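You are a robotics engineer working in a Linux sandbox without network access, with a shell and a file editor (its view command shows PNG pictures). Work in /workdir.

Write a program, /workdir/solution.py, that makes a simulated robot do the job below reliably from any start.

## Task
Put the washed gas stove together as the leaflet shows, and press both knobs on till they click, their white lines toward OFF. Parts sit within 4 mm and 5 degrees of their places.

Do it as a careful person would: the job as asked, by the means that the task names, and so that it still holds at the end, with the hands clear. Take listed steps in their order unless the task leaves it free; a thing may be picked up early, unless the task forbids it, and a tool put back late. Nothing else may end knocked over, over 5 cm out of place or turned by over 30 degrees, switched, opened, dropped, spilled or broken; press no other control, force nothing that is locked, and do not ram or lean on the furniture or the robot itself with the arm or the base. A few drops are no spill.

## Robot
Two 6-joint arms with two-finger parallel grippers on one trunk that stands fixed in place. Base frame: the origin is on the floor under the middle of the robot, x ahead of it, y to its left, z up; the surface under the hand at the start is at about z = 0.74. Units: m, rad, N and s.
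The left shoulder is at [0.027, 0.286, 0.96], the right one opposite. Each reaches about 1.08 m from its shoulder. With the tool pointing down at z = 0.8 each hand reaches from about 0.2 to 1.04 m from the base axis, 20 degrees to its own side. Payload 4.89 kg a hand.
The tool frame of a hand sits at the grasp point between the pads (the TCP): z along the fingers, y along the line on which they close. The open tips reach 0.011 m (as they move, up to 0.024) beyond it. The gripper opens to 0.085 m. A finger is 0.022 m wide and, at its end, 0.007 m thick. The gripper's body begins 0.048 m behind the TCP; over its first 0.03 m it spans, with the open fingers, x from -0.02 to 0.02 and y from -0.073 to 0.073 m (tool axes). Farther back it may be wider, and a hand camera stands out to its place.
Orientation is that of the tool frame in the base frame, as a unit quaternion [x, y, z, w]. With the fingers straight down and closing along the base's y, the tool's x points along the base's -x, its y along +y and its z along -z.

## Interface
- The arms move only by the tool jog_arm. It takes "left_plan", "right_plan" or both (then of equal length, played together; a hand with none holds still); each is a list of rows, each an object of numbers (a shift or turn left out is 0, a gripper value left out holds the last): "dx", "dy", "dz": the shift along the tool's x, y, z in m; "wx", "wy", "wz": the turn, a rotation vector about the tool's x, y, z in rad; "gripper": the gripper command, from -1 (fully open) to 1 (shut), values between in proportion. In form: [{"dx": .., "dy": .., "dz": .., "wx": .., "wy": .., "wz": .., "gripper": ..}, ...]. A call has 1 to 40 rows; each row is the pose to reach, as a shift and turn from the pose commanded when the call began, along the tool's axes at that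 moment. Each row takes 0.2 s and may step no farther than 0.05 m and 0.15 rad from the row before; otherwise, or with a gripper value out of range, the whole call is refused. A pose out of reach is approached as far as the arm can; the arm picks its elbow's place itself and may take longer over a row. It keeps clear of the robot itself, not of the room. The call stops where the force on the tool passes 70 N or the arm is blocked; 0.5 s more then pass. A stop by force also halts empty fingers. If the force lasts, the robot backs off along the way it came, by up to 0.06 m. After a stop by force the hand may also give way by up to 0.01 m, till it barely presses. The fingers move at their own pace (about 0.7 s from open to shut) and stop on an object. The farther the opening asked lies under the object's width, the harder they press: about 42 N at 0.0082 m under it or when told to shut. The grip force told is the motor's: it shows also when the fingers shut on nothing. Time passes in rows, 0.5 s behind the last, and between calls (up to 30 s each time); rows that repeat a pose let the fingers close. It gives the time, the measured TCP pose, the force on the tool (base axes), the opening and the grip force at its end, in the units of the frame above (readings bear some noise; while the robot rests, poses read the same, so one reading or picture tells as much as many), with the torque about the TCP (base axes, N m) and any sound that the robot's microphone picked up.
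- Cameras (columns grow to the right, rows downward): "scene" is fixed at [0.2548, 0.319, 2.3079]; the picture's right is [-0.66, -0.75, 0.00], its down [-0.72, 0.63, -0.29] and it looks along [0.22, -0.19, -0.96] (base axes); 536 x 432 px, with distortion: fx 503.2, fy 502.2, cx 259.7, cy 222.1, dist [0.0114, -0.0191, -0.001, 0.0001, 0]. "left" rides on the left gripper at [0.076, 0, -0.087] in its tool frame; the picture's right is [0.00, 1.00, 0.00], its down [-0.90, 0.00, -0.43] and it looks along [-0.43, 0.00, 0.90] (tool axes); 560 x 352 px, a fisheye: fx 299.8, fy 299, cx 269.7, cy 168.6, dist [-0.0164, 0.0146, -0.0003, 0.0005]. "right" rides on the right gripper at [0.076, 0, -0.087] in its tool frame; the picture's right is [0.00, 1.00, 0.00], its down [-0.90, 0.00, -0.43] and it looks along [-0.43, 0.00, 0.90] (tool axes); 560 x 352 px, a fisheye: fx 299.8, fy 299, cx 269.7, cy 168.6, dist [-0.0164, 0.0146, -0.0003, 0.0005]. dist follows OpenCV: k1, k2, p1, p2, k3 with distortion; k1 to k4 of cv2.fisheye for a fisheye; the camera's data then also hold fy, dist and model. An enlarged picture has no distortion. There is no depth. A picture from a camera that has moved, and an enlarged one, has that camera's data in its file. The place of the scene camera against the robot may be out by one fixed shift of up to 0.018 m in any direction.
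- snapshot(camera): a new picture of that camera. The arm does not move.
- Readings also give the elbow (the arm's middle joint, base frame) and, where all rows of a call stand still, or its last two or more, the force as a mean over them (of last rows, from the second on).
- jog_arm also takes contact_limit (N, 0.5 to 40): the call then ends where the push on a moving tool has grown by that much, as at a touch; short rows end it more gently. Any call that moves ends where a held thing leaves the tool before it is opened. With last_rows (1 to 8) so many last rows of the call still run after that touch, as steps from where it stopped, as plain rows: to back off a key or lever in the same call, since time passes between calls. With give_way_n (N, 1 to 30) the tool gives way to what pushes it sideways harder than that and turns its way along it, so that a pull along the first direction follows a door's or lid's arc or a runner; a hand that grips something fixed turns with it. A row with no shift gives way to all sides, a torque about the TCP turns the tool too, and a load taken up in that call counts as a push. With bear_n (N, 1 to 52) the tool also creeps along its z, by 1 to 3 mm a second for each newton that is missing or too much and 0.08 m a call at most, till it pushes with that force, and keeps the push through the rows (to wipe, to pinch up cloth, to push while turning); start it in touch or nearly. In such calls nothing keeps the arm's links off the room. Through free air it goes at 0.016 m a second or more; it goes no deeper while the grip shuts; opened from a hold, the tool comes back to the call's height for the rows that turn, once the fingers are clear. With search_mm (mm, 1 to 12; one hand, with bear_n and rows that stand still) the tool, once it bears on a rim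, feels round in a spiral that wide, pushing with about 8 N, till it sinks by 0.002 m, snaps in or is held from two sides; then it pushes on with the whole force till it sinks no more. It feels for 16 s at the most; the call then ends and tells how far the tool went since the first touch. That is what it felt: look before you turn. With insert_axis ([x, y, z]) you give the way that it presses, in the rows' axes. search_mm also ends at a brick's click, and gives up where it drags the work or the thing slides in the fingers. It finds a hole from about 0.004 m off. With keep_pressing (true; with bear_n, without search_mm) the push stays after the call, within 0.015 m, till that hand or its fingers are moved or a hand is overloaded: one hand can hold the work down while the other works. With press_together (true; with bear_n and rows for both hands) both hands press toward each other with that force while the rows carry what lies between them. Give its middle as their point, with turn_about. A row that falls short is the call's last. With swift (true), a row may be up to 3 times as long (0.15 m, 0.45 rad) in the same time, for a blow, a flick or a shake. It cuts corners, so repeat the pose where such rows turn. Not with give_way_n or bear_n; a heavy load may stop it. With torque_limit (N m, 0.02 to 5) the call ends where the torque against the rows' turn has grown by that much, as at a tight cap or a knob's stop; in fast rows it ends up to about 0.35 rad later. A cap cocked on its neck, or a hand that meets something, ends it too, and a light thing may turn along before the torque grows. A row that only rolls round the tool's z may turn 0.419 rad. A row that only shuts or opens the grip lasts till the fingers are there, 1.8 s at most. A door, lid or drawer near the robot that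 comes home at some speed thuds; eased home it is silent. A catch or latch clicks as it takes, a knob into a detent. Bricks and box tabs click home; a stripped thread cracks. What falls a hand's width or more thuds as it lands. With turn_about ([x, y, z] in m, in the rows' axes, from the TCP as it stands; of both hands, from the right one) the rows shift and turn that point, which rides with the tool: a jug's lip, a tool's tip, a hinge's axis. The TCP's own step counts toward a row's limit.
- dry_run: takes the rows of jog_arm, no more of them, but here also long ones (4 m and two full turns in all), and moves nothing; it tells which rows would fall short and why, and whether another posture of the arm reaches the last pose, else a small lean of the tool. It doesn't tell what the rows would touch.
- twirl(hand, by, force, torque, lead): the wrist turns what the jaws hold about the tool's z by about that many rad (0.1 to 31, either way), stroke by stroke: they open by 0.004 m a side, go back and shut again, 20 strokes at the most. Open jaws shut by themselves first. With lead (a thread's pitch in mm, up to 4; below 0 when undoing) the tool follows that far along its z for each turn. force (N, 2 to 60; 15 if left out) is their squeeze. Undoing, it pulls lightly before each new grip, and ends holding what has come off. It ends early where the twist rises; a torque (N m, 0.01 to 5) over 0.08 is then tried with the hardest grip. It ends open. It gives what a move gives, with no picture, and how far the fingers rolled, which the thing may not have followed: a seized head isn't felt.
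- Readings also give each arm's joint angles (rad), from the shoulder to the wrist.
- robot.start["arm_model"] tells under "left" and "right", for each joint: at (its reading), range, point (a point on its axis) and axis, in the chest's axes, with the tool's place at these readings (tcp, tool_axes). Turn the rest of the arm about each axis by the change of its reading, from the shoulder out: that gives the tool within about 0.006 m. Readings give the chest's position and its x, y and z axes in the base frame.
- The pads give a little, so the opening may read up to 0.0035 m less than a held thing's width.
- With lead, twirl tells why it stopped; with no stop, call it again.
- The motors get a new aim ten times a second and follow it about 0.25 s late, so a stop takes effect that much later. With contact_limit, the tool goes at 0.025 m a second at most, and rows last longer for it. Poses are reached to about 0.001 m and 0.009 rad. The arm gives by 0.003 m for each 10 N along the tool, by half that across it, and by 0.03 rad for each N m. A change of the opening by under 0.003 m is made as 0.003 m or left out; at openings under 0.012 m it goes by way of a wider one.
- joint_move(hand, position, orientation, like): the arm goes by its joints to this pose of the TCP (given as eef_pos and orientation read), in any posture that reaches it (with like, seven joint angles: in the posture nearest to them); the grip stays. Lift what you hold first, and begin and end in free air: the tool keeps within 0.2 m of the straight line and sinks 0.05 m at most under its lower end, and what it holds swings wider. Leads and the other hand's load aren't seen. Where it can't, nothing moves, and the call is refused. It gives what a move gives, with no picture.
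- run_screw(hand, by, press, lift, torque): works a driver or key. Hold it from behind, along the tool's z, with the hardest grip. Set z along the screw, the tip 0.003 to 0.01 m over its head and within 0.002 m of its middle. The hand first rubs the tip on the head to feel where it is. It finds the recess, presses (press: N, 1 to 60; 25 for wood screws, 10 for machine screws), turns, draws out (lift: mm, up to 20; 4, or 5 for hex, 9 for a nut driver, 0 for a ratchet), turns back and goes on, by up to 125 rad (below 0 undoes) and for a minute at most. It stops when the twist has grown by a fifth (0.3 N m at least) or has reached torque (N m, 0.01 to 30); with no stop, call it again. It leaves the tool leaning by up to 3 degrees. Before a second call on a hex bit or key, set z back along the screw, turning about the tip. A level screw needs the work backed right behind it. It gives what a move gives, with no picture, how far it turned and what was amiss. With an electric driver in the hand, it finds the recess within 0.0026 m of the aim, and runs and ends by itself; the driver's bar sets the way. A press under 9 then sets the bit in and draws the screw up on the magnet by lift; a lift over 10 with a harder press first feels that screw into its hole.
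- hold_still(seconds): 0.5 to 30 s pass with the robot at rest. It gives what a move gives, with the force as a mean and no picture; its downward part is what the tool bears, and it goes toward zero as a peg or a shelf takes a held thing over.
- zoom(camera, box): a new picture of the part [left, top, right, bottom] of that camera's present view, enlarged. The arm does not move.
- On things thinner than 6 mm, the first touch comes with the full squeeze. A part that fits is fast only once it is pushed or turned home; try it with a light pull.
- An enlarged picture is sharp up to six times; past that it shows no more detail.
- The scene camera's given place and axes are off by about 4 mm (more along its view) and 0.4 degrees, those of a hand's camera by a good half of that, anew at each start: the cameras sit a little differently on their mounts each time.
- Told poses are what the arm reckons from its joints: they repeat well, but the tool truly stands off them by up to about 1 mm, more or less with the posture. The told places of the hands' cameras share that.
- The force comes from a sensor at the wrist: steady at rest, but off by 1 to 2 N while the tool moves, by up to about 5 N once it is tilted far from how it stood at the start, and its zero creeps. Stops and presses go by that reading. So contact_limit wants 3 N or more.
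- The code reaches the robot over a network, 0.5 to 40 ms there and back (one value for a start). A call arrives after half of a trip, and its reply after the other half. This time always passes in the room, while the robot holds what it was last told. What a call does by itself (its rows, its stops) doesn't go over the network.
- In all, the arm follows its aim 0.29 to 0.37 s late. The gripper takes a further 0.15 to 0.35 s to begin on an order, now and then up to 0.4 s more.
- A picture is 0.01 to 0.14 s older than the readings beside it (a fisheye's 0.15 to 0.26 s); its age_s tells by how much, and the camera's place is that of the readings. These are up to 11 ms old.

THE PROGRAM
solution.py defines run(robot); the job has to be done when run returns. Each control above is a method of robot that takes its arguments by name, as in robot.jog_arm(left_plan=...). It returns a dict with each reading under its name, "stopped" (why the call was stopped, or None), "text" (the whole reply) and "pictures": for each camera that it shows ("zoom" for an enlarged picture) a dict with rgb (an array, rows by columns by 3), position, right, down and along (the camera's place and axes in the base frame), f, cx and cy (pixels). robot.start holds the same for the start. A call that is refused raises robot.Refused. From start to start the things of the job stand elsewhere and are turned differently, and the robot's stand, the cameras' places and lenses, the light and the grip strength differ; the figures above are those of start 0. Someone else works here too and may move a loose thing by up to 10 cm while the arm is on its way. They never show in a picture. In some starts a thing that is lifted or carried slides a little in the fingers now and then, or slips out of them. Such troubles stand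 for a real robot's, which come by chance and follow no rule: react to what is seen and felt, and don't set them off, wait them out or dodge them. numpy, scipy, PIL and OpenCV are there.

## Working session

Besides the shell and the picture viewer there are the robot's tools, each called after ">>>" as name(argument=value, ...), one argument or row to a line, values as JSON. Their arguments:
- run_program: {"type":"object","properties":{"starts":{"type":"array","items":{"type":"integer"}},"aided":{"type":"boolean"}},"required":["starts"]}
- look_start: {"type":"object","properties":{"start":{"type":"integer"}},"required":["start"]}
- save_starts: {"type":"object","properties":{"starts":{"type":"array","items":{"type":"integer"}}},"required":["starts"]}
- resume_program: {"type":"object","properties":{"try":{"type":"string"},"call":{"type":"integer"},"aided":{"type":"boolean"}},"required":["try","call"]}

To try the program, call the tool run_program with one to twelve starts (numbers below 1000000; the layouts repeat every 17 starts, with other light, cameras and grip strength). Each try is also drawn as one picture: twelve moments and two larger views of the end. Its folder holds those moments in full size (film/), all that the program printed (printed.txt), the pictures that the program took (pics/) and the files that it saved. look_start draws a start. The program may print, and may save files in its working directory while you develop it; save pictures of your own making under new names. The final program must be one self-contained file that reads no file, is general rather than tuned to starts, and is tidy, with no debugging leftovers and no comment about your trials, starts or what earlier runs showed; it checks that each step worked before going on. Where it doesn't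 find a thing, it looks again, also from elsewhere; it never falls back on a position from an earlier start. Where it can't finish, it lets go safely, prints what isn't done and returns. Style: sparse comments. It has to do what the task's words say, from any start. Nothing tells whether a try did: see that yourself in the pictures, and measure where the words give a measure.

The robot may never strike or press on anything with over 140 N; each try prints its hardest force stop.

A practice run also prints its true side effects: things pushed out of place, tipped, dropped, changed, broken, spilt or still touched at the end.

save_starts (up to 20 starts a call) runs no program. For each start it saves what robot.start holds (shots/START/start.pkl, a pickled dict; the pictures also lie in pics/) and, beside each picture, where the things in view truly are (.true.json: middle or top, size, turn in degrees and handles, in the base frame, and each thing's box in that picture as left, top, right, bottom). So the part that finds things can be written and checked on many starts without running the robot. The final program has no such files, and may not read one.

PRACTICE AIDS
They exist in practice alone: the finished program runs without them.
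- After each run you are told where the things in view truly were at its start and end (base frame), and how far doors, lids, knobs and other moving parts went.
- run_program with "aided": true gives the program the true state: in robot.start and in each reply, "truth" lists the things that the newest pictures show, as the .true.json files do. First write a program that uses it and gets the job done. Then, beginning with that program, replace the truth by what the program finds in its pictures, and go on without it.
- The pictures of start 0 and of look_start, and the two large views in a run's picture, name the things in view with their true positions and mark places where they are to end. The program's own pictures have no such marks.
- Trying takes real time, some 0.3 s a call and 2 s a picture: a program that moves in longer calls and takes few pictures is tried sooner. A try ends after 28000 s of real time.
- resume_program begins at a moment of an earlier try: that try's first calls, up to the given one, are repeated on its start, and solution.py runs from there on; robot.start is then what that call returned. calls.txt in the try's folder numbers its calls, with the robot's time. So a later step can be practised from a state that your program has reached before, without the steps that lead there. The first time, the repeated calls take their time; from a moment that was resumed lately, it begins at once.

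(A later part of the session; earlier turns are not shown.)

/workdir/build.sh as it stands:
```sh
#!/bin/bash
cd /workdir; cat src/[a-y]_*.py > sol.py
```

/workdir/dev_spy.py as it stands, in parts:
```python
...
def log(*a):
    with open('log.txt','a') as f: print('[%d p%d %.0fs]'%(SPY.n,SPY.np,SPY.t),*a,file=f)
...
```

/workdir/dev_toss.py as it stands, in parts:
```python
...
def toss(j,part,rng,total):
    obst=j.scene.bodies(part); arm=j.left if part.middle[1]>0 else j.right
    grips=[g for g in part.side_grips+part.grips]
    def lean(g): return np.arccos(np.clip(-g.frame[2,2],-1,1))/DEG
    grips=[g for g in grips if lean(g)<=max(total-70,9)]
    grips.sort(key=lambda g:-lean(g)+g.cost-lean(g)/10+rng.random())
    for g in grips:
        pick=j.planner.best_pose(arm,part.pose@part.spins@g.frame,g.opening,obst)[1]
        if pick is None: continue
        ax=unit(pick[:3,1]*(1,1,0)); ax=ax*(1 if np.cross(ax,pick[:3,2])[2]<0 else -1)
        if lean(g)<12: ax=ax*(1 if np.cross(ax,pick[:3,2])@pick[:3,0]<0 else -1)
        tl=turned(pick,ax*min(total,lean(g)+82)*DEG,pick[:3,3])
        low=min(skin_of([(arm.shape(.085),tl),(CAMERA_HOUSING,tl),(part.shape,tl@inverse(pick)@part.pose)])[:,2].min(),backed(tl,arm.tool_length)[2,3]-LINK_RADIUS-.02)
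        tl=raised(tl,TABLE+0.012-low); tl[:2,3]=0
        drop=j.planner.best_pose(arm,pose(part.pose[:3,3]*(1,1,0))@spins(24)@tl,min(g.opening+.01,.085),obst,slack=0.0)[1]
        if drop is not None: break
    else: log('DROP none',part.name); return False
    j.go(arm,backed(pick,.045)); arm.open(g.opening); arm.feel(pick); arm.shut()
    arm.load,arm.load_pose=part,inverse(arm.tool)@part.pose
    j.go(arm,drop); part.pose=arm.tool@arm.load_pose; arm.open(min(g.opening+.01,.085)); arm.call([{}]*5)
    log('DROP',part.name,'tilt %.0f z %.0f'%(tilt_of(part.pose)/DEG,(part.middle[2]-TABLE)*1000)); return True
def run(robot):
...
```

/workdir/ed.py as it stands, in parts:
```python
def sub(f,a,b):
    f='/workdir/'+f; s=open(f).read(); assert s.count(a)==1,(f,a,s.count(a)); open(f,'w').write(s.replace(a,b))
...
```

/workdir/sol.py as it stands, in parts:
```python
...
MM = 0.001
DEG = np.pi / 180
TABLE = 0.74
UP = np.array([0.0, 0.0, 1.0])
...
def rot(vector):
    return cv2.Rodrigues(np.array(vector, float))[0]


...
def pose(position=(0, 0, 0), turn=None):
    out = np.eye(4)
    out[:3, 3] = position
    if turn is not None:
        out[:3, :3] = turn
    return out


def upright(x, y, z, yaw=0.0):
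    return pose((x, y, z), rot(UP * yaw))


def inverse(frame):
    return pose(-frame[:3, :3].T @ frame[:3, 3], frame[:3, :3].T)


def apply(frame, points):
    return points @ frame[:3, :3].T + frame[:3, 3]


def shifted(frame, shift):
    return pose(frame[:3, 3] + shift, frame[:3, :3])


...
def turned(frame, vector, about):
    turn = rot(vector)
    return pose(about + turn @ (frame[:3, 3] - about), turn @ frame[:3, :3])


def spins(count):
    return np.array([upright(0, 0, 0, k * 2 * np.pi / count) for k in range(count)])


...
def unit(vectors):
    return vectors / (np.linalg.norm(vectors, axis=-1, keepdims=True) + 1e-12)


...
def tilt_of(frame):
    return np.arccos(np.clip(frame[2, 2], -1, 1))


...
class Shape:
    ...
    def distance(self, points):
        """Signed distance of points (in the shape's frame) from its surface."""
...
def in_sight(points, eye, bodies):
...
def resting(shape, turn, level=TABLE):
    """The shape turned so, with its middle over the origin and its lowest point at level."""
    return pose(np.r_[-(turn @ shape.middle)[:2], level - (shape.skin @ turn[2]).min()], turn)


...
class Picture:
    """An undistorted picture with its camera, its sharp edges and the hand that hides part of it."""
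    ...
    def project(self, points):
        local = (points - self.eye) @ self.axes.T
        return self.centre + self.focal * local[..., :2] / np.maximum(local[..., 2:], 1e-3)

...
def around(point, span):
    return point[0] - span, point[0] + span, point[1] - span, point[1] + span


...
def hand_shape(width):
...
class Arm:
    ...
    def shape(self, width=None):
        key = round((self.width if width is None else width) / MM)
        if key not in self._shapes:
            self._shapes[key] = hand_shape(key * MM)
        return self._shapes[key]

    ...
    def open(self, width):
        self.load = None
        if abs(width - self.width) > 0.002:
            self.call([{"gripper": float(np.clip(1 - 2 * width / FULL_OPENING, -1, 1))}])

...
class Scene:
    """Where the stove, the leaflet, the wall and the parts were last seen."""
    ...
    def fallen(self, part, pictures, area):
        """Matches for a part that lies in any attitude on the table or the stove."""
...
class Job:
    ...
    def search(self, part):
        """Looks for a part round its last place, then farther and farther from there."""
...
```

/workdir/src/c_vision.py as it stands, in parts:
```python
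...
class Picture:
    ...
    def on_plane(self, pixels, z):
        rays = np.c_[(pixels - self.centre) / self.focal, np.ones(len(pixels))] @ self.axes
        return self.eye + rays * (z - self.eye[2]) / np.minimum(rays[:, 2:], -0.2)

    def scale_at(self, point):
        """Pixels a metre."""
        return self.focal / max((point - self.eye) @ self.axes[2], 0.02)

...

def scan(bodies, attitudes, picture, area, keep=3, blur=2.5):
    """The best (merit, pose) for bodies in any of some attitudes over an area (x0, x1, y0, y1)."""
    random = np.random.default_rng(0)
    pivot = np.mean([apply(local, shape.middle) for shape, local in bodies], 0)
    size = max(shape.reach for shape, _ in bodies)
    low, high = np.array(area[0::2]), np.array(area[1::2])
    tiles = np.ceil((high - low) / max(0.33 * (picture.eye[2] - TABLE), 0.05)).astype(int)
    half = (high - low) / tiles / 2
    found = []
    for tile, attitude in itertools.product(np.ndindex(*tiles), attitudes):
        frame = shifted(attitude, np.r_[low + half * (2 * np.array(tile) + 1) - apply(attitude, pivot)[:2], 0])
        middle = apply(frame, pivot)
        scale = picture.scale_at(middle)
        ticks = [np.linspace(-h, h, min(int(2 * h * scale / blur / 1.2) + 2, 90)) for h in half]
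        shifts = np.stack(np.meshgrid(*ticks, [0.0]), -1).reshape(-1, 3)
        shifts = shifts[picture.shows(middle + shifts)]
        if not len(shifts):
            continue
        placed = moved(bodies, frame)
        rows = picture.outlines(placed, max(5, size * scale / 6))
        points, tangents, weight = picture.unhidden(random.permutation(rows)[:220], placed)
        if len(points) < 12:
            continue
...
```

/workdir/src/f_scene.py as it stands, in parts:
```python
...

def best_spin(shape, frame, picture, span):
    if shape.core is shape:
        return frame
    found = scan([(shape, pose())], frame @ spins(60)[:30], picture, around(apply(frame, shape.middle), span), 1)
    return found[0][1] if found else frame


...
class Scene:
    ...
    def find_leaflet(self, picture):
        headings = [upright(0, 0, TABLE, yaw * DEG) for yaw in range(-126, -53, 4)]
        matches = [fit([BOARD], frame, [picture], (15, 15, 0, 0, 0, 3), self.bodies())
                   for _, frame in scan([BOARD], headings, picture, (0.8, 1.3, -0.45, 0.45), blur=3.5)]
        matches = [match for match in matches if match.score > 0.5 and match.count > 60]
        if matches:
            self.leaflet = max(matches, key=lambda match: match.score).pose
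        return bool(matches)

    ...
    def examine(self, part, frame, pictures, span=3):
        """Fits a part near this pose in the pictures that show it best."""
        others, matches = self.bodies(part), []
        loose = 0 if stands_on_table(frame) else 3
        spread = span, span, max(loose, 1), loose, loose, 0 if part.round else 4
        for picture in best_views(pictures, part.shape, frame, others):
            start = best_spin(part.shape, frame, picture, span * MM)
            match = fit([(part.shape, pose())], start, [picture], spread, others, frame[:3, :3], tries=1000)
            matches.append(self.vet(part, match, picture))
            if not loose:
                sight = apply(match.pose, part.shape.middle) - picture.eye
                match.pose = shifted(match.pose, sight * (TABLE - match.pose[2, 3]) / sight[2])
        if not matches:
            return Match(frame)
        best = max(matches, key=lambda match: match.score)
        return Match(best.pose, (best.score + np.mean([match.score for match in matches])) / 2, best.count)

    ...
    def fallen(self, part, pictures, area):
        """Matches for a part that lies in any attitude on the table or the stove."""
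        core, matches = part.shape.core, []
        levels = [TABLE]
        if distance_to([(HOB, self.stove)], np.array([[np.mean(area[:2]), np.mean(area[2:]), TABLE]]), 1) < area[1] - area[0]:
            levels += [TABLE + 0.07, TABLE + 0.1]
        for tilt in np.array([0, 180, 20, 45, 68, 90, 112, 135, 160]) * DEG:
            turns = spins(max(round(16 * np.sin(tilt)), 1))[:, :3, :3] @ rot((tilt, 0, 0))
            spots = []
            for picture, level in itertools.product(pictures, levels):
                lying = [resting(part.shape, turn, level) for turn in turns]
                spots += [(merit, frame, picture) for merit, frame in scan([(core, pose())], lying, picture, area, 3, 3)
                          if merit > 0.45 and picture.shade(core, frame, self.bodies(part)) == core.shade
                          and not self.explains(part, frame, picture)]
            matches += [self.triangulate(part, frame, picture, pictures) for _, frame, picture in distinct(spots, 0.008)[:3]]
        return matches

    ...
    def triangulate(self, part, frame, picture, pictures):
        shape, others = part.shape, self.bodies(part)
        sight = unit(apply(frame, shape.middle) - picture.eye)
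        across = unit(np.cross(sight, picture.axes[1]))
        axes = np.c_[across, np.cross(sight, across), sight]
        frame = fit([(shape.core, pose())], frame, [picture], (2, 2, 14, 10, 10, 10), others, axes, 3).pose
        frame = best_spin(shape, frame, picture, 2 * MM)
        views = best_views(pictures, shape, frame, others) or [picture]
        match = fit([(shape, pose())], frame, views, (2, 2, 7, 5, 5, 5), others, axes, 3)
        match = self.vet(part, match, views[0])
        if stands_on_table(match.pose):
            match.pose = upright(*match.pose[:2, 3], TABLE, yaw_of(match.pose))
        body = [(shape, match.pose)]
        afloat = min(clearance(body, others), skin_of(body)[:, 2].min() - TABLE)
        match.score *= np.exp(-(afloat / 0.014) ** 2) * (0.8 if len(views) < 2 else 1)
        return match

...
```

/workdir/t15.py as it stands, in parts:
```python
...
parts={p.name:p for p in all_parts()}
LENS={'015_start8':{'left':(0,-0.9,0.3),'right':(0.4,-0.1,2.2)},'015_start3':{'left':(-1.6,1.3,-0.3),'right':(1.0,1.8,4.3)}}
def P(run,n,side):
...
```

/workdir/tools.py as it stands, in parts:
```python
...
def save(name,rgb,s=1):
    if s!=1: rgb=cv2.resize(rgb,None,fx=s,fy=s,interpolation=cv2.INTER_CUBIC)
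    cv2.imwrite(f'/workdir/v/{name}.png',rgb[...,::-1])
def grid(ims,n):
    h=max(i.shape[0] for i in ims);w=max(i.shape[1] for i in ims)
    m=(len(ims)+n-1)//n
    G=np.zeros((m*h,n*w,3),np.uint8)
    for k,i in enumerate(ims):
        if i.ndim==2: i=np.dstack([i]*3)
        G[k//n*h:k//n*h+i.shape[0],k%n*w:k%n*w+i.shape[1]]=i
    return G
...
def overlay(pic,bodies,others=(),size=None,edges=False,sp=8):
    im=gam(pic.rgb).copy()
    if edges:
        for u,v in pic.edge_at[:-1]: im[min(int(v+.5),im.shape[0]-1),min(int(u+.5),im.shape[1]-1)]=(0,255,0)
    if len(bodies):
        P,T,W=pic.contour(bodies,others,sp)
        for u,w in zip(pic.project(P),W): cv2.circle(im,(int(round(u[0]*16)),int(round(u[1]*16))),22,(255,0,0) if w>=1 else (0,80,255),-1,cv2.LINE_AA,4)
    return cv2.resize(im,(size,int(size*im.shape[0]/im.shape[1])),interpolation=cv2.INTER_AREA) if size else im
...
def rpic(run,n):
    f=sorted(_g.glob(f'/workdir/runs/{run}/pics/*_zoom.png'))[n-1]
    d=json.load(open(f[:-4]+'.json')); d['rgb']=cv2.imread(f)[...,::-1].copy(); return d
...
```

View /workdir/v/a.png

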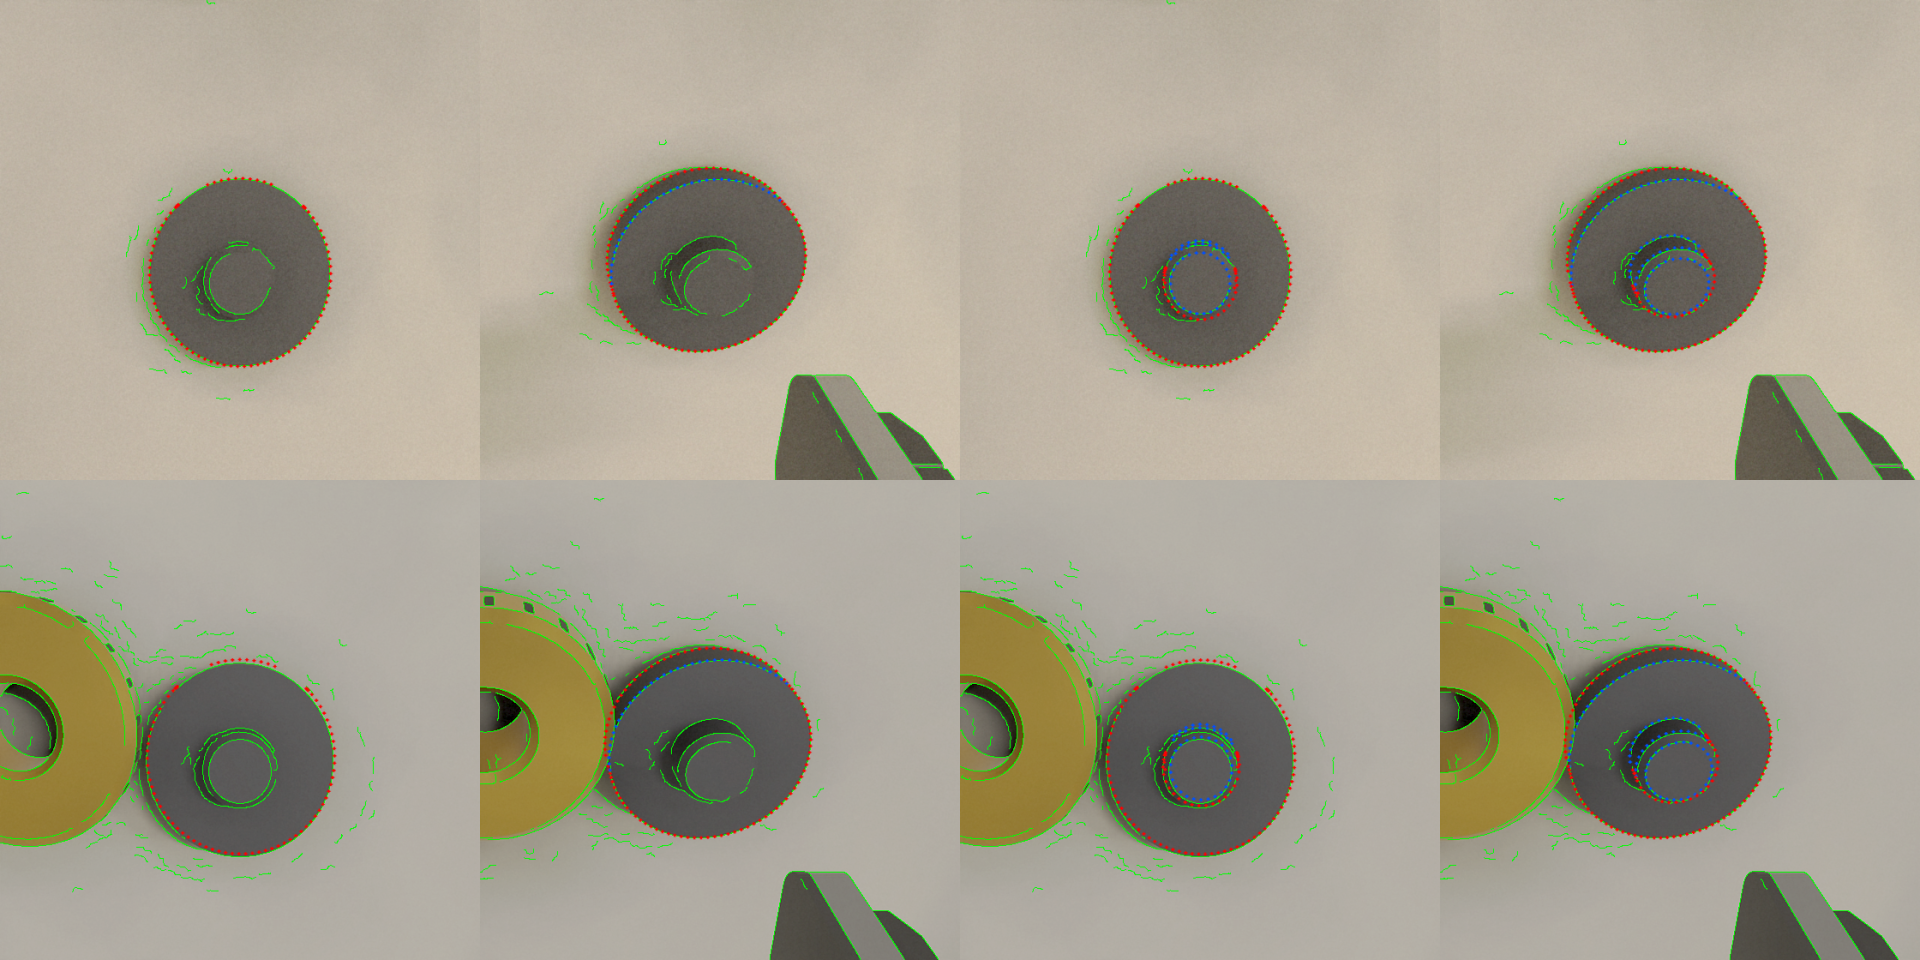

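```bash
cd /workdir; cat > t16.py <<'E'
from tools import *
from sol import *
import re,time,sys
def lens(run):
    l=open(f'runs/{run}/log.txt').readline()
    m=re.findall(r"'\(([-\d. ]+)\)'",l); st=re.search(r"stove \(([-\d. ]+)\) \(([-\d.]+)\)",l)
    return {s:np.array(v.split(),float)*MM for s,v in zip(('left','right'),m)}, upright(*np.array(st[1].split(),float)*MM,TABLE,float(st[2])*DEG)
LT=np.array([[0,1,0],[-.9,0,-.43],[-.43,0,.9]])
def toolof(run,n):
    import glob,json
    f=sorted(glob.glob(f'runs/{run}/pics/*_zoom.png'))[n-1]
    return f
def P(run,n,side=None):
    d=rpic(run,n); side=side or ('left' if d['position'][1]>0 else 'right')
    cam=np.array([d['right'],d['down'],d['along']])
    R=cam.T@unit(LT)
    e=lens(run)[0][side]
    tool=pose(np.array(d['position'])-R@np.array([.076,0,-.087]),R)
    return Picture(d,R@e,[(hand_shape(.085),tool)])
def scene(run):
    sc=Scene(); sc.stove=lens(run)[1]; return sc
if __name__=='__main__':
    run='015_start3'; sc=scene(run); part=sc.parts[9]
    pics=[P(run,44),P(run,45)]
    t=time.time()
    ms=sc.fallen(part,pics,around((0.62,-0.39),0.16))
    print(time.time()-t,[(round(m.score,2),np.round(apply(m.pose,part.shape.middle),3),round(tilt_of(m.pose)/DEG)) for m in ms])
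    save('a',grid([overlay(p,[],edges=True,size=800) for p in pics],2))
E
python3 t16.py
```

```text
42.271610498428345 [(np.float64(0.04), array([ 0.537, -0.243,  0.763]), 7), (np.float64(0.11), array([ 0.536, -0.25 ,  0.775]), 6), (np.float64(0.07), array([ 0.557, -0.255,  0.809]), 37), (np.float64(0.0), array([ 0.573, -0.271,  0.872]), 44), (np.float64(0.0), array([ 0.554, -0.308,  0.834]), 59), (np.float64(0.27), array([ 0.645, -0.435,  0.809]), 75), (np.float64(0.0), array([ 0.695, -0.571,  0.883]), 66), (np.float64(0.27), array([ 0.645, -0.435,  0.809]), 75), (np.float64(0.05), array([ 0.594, -0.337,  0.809]), 85), (np.float64(0.0), array([ 0.562, -0.381,  0.876]), 86), (np.float64(0.02), array([ 0.637, -0.435,  0.792]), 108), (np.float64(0.02), array([ 0.537, -0.257,  0.79 ]), 127), (np.float64(0.0), array([ 0.716, -0.342,  0.882]), 132), (np.float64(0.03), array([ 0.542, -0.253,  0.789]), 112), (np.float64(0.06), array([ 0.527, -0.28 ,  0.771]), 170)]
```

View /workdir/v/a.png

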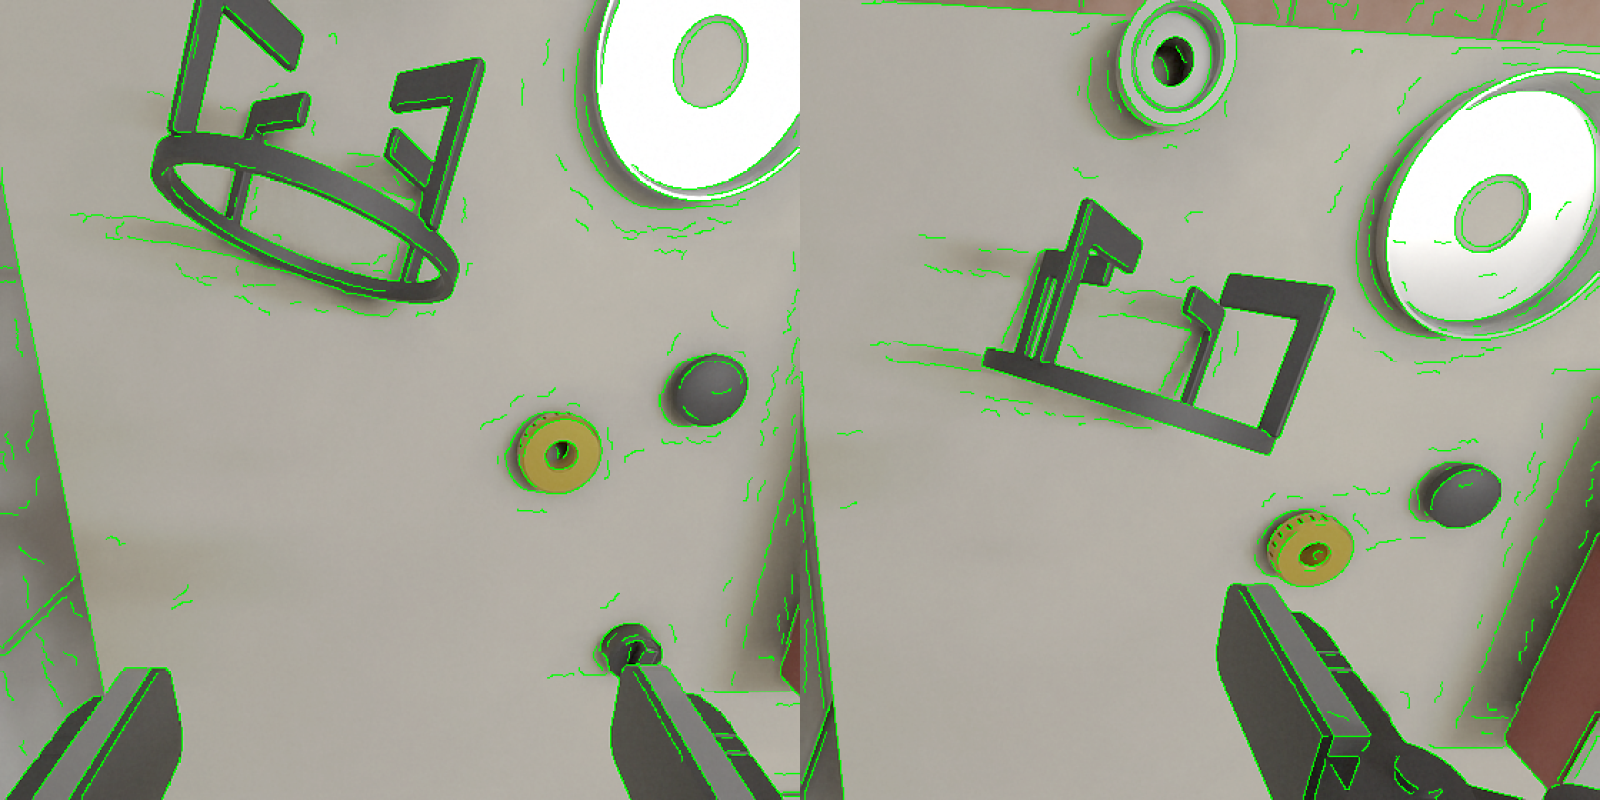

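```bash
cd /workdir; cat > t17.py <<'E'
# synthetic fallen-part benchmark: render a part into real pictures
from t16 import *
import t16
def render(d,pic,part,frame,others):
    sh=part.shape; px=pic.project(apply(frame,sh.skin))
    lo=np.clip(px.min(0)-6,0,pic.size-1).astype(int); hi=np.clip(px.max(0)+6,0,pic.size-1).astype(int)
    rgb=d['rgb'].astype(np.float32).copy()
    if (hi-lo).min()<3: return rgb.astype(np.uint8)
    u,v=np.meshgrid(np.arange(lo[0],hi[0]),np.arange(lo[1],hi[1]))
    rays=unit(np.c_[(np.c_[u.ravel(),v.ravel()]-pic.centre)/pic.focal,np.ones(u.size)]@pic.axes)
    inv=inverse(frame); o=apply(inv,pic.eye); r=rays@inv[:3,:3].T
    D=np.linalg.norm(o-sh.middle); t=np.full(len(r),D-sh.reach); hit=np.zeros(len(r),bool); act=np.arange(len(r))
    for _ in range(90):
        s=sh.distance(o+r[act]*t[act,None]); hit[act[s<1e-4]]=True; t[act]+=np.maximum(s*0.9,1e-4)*(s>=1e-4)
        act=act[(s>=1e-4)&(t[act]<D+sh.reach)]
        if not len(act): break
    p=o+r[hit]*t[hit,None]
    n=unit(np.stack([sh.distance(p+e*5e-4)-sh.distance(p-e*5e-4) for e in np.eye(3)],-1))@frame[:3,:3].T
    vis=in_sight(apply(frame,p),pic.eye,list(others)+pic.hand)
    g=np.median(rgb.reshape(-1,3),0)
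    col={'black':np.array([.17,.17,.18]),'brass':np.array([.85,.6,.12]),'steel':np.array([.85,.87,.9])}[sh.shade]
    L=0.45+0.4*np.maximum(n@unit(np.array([-.3,.2,1])),0)+0.2*np.abs((n*rays[hit]).sum(1))
    layer=np.zeros(rgb.shape,np.float32); a=np.zeros(rgb.shape[:2],np.float32)
    uu,vv=u.ravel()[hit][vis],v.ravel()[hit][vis]
    layer[vv,uu]=(L[:,None]*col*g)[vis]; a[vv,uu]=1
    layer=cv2.GaussianBlur(layer,(0,0),1.0); a=cv2.GaussianBlur(a,(0,0),1.0)[...,None]
    return np.clip(rgb*(1-a)+layer+a*np.random.default_rng(0).normal(size=rgb.shape)*1.0,0,255).astype(np.uint8)
def case(rng,k,run,ns,centre):
    sc=scene(run); part=sc.parts[k]
    base=[P(run,n) for n in ns]
    mode=rng.choice(['side','lean','flip'],p=[.45,.45,.1])
    side={0:100,1:100,2:rng.choice([55,125]),3:rng.choice([60,90]),4:rng.choice([50,90]),5:rng.choice([50,90]),6:rng.choice([32,90]),7:rng.choice([32,90]),8:105,9:105,10:90,11:90}[k]
    tilt={'side':side,'lean':rng.uniform(8,172),'flip':180}[mode]*DEG
    spin=0 if mode=='side' and k in (8,9) else rng.uniform(0,7)
    f=resting(part.shape,rot(UP*rng.uniform(0,7))@rot((tilt,0,0))@rot(UP*spin))
    f=shifted(f,np.r_[centre+rng.uniform(-.05,.05,2),0])
    pics=[]
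    for n,b in zip(ns,base):
        d=rpic(run,n); d['rgb']=render(d,b,part,f,[]); pic=Picture(d,b.eye-np.array(d['position']),b.hand); pics.append(pic)
    return sc,part,f,pics,mode
if __name__=='__main__':
    seed,N=int(sys.argv[1]),int(sys.argv[2]); ks=eval(sys.argv[3]); ims=[]; good=0
    for i in range(N):
        rng=np.random.default_rng(seed*1000+i); k=ks[i%len(ks)]
        run,ns,c=[('015_start3',(84,85),np.array([.70,.56])),('015_start8',(40,41),np.array([.58,-.45])),('015_start8',(36,37),np.array([.68,.5]))][rng.integers(3)]
        sc,part,f,pics,mode=case(rng,k,run,ns,c)
        t=time.time(); ms=sorted(sc.fallen(part,pics,around(c,0.16)),key=lambda m:-m.score); t=time.time()-t
        mid=apply(f,part.shape.middle)
        ok=[(np.linalg.norm(apply(m.pose,part.shape.middle)-mid)<.008 and m.pose[:3,2]@f[:3,2]>.98) for m in ms]
        r=ok.index(True) if any(ok) else -1
        good+=r>=0 and ms[r].score>.35
        print(i,part.name,mode,'tilt %.0f'%(tilt_of(f)/DEG),'rank',r,'%.2f'%(ms[r].score if r>=0 else 0),'top %.2f d%.0f'%((ms[0].score,1000*np.linalg.norm(apply(ms[0].pose,part.shape.middle)-mid)) if ms else (0,0)),'%.0fs'%t,flush=True)
        if r<0 or i<2: ims+= [overlay(p,[(part.shape,ms[0].pose)] if ms else [],size=400) for p in pics]
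    print('good',good,'of',N)
    save('a%d'%seed,grid(ims[:16],4))
E
export OMP_NUM_THREADS=1; (python3 t17.py 1 8 "[8,9,0,1]" > o1.txt 2>&1 &  python3 t17.py 2 8 "[2,3,4,5,6,7,10,10]" > o2.txt 2>&1; wait); cat o1.txt o2.txt
```

```text
0 large pan support lean tilt 39 rank 0 0.42 top 0.42 d1 18s
1 small pan support side tilt 105 rank -1 0.00 top 0.37 d54 30s
2 large drip pan side tilt 100 rank -1 0.00 top 0.13 d90 32s
3 small drip pan side tilt 100 rank -1 0.00 top 0.39 d85 17s
4 large pan support side tilt 105 rank 0 0.79 top 0.79 d0 31s
5 small pan support flip tilt 180 rank 0 0.80 top 0.80 d0 40s
6 large drip pan lean tilt 63 rank -1 0.00 top 0.07 d99 32s
7 small drip pan lean tilt 155 rank -1 0.00 top 0.39 d53 17s
good 3 of 8
0 large burner base lean tilt 52 rank -1 0.00 top 0.70 d166 19s
1 small burner base side tilt 60 rank 0 0.55 top 0.55 d6 20s
2 large flame ring flip tilt 180 rank 0 0.77 top 0.77 d1 34s
3 small flame ring lean tilt 31 rank 0 0.82 top 0.82 d0 34s
4 large burner cap side tilt 90 rank 0 0.79 top 0.79 d0 28s
5 small burner cap lean tilt 105 rank -1 0.00 top 0.02 d191 15s
6 first knob lean tilt 165 rank 0 0.64 top 0.64 d4 18s
7 first knob lean tilt 108 rank 1 0.63 top 0.66 d87 34s
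good 6 of 8
```

View /workdir/v/a1.png

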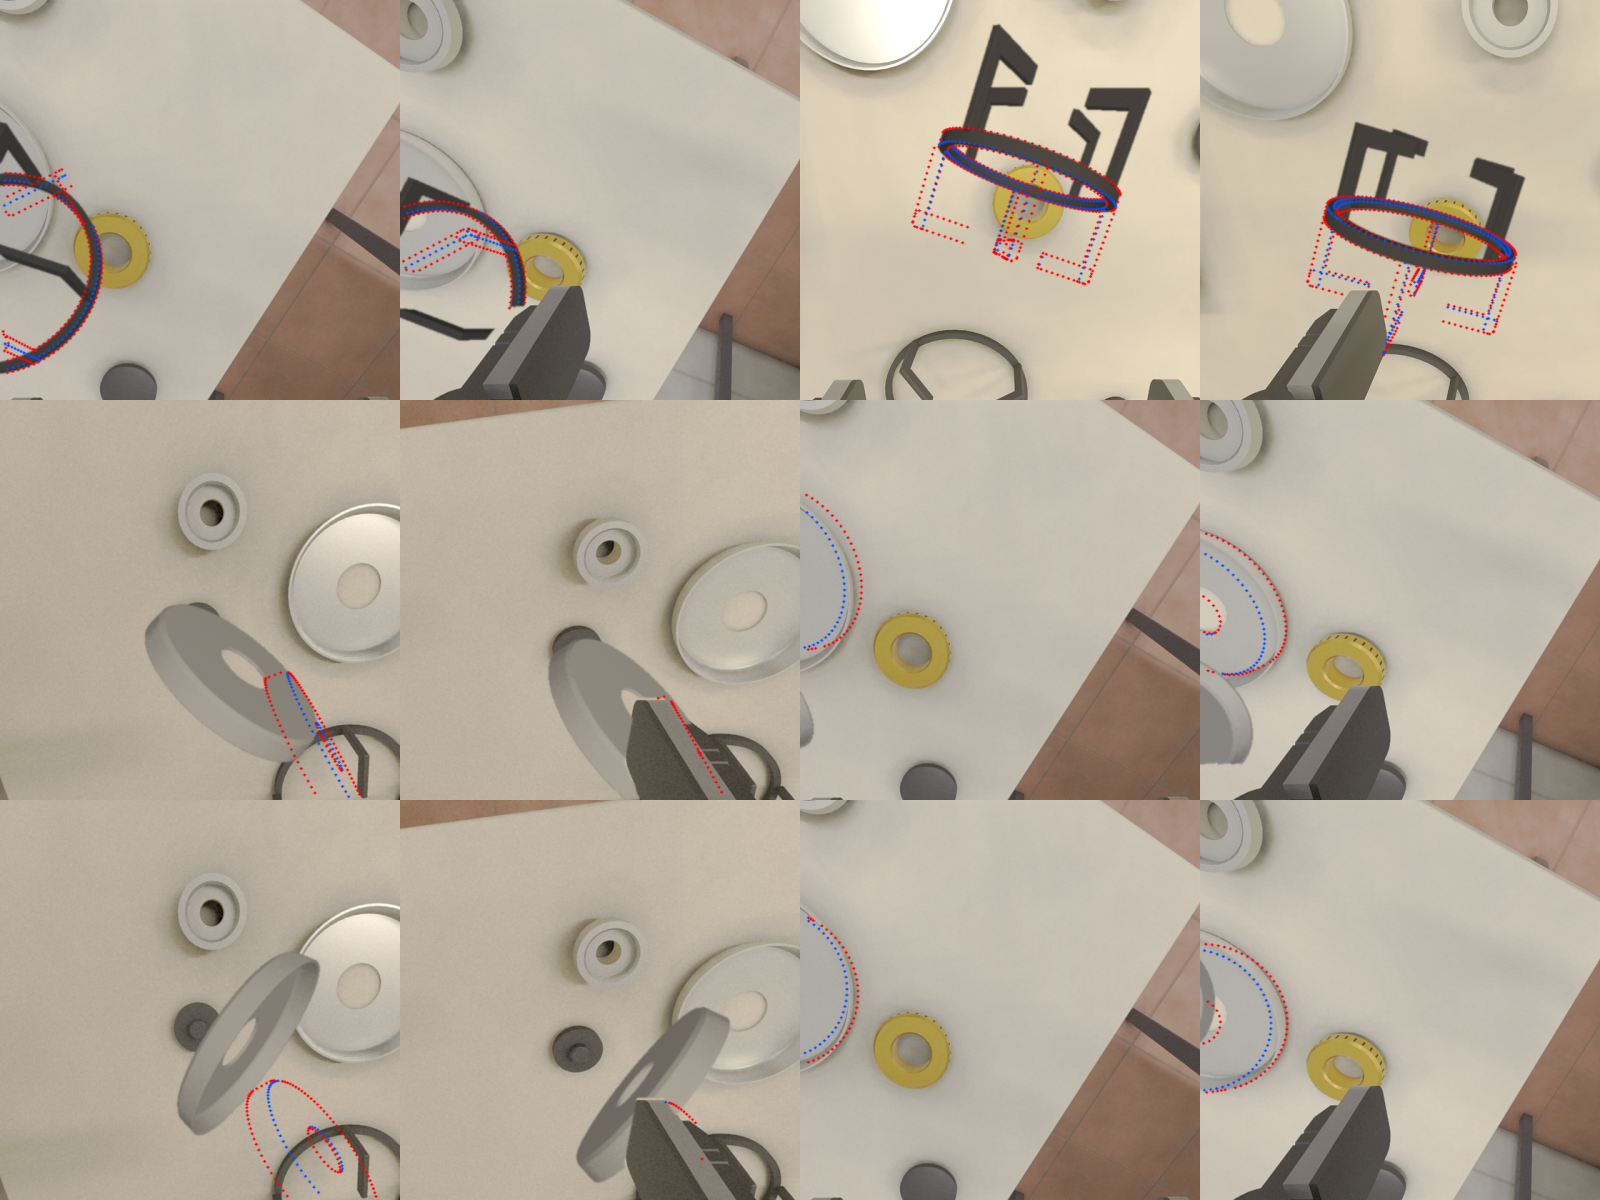

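```bash
cd /workdir; cat > e1.py <<'E'
from ed import *
sub('t17.py',"sc,part,f,pics,mode=case(rng,k,run,ns,c)","b=P(run,ns[0]); c=b.on_plane(b.size[None]*np.array([.5,.42]),TABLE+.03)[0,:2]\n        sc,part,f,pics,mode=case(rng,k,run,ns,c)")
sub('t17.py',"rng.uniform(-.05,.05,2)","rng.uniform(-.035,.035,2)")
sub('t17.py',"if r<0 or i<2","if r<0")
sub('t17.py',"save('a%d'%seed,grid(ims[:16],4))","ims and save('a%d'%seed,grid(ims[:16],4))")
f='src/c_vision.py'
sub(f,"def scan(bodies, attitudes, picture, area, keep=3, blur=2.5):","def scan(bodies, attitudes, picture, area, keep=3, sharpest=2.5, give=0.0):")
sub(f,'''    """The best (merit, pose) for bodies in any of some attitudes over an area (x0, x1, y0, y1)."""''','''    """The best (merit, pose) for bodies in any of some attitudes over an area (x0, x1, y0, y1).

    Edges may be off by sharpest (pixels) or by the share give of the bodies' size.
    """''')
sub(f,'''        scale = picture.scale_at(middle)
        ticks''','''        scale = picture.scale_at(middle)
        blur = max(sharpest, give * size * scale)
        ticks''')
f='src/f_scene.py'
sub(f,"(0.8, 1.3, -0.45, 0.45), blur=3.5)","(0.8, 1.3, -0.45, 0.45), sharpest=3.5)")
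sub(f,"scan([(core, pose())], lying, picture, area, 3, 3)","scan([(core, pose())], lying, picture, area, 3, 3, 0.05)")
sub(f,'''    found = scan([(shape, pose())], frame @ spins(60)[:30], picture, around(apply(frame, shape.middle), span), 1)
    return found[0][1] if found else frame''','''    found = [entry for frame in frames for entry in
             scan([(shape, pose())], frame @ spins(60)[:30], picture, around(apply(frame, shape.middle), span), 1)]
    return max(found, key=lambda entry: entry[0])[1] if found else frames[0]''')
sub(f,'''def best_spin(shape, frame, picture, span):
    if shape.core is shape:
        return frame''','''def best_spin(shape, frames, picture, span):
    """The best of some poses of a shape's round core, turned so that the rest fits too."""
    if shape.core is shape:
        return frames[0]''')
sub(f,"best_spin(part.shape, frame, picture, span * MM)","best_spin(part.shape, [frame], picture, span * MM)")
sub(f,"        frame = best_spin(shape, frame, picture, 2 * MM)","        flipped = frame @ turned(pose(), (np.pi, 0, 0), shape.core.middle)\n        frame = best_spin(shape, [frame, flipped], picture, 2 * MM)")
E
cat ed.py; python3 e1.py; ./build.sh; export OMP_NUM_THREADS=1; (python3 t17.py 1 14 "[8,9,0,1]" > o1.txt 2>&1 &  python3 t17.py 2 14 "[2,3,4,5,6,7,10,10]" > o2.txt 2>&1; wait); cat o1.txt o2.txt
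```

```text
def sub(f,a,b):
    f='/workdir/'+f; s=open(f).read(); assert s.count(a)==1,(f,a,s.count(a)); open(f,'w').write(s.replace(a,b))
def between(f,a,b,new):
    f='/workdir/'+f; s=open(f).read(); i=s.index(a); j=s.index(b,i) if b else len(s); open(f,'w').write(s[:i]+new+s[j:])
0 large pan support lean tilt 39 rank 0 0.84 top 0.84 d0 20s
1 small pan support side tilt 105 rank -1 0.00 top 0.36 d221 35s
2 large drip pan side tilt 100 rank -1 0.00 top 0.16 d120 26s
3 small drip pan side tilt 100 rank -1 0.00 top 0.36 d162 12s
4 large pan support side tilt 105 rank -1 0.00 top 0.10 d108 31s
5 small pan support flip tilt 180 rank 0 0.80 top 0.80 d0 33s
6 large drip pan lean tilt 63 rank -1 0.00 top 0.00 d173 24s
7 small drip pan lean tilt 155 rank 0 0.79 top 0.79 d1 12s
8 large pan support lean tilt 146 rank 0 0.82 top 0.82 d0 36s
9 small pan support side tilt 105 rank -1 0.00 top 0.35 d193 29s
10 large drip pan lean tilt 130 rank -1 0.00 top 0.63 d158 28s
11 small drip pan lean tilt 73 rank -1 0.00 top 0.36 d148 12s
12 large pan support lean tilt 117 rank -1 0.00 top 0.25 d28 29s
13 small pan support side tilt 105 rank -1 0.00 top 0.02 d169 10s
good 4 of 14
0 large burner base lean tilt 52 rank 0 0.72 top 0.72 d0 15s
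1 small burner base side tilt 60 rank 0 0.75 top 0.75 d0 15s
2 large flame ring flip tilt 180 rank 0 0.80 top 0.80 d1 36s
3 small flame ring lean tilt 31 rank 0 0.79 top 0.79 d0 40s
4 large burner cap side tilt 90 rank 0 0.82 top 0.82 d0 30s
5 small burner cap lean tilt 105 rank 0 0.81 top 0.81 d0 10s
6 first knob lean tilt 165 rank 0 0.84 top 0.84 d0 15s
7 first knob lean tilt 108 rank 0 0.68 top 0.68 d0 38s
8 large burner base lean tilt 134 rank 0 0.80 top 0.80 d1 37s
9 small burner base lean tilt 38 rank 0 0.72 top 0.72 d0 41s
10 large flame ring lean tilt 90 rank -1 0.00 top 0.76 d67 39s
11 small flame ring side tilt 90 rank 0 0.70 top 0.70 d0 42s
12 large burner cap side tilt 32 rank 0 0.95 top 0.95 d0 33s
13 small burner cap side tilt 32 rank 0 0.87 top 0.87 d0 32s
good 13 of 14
```

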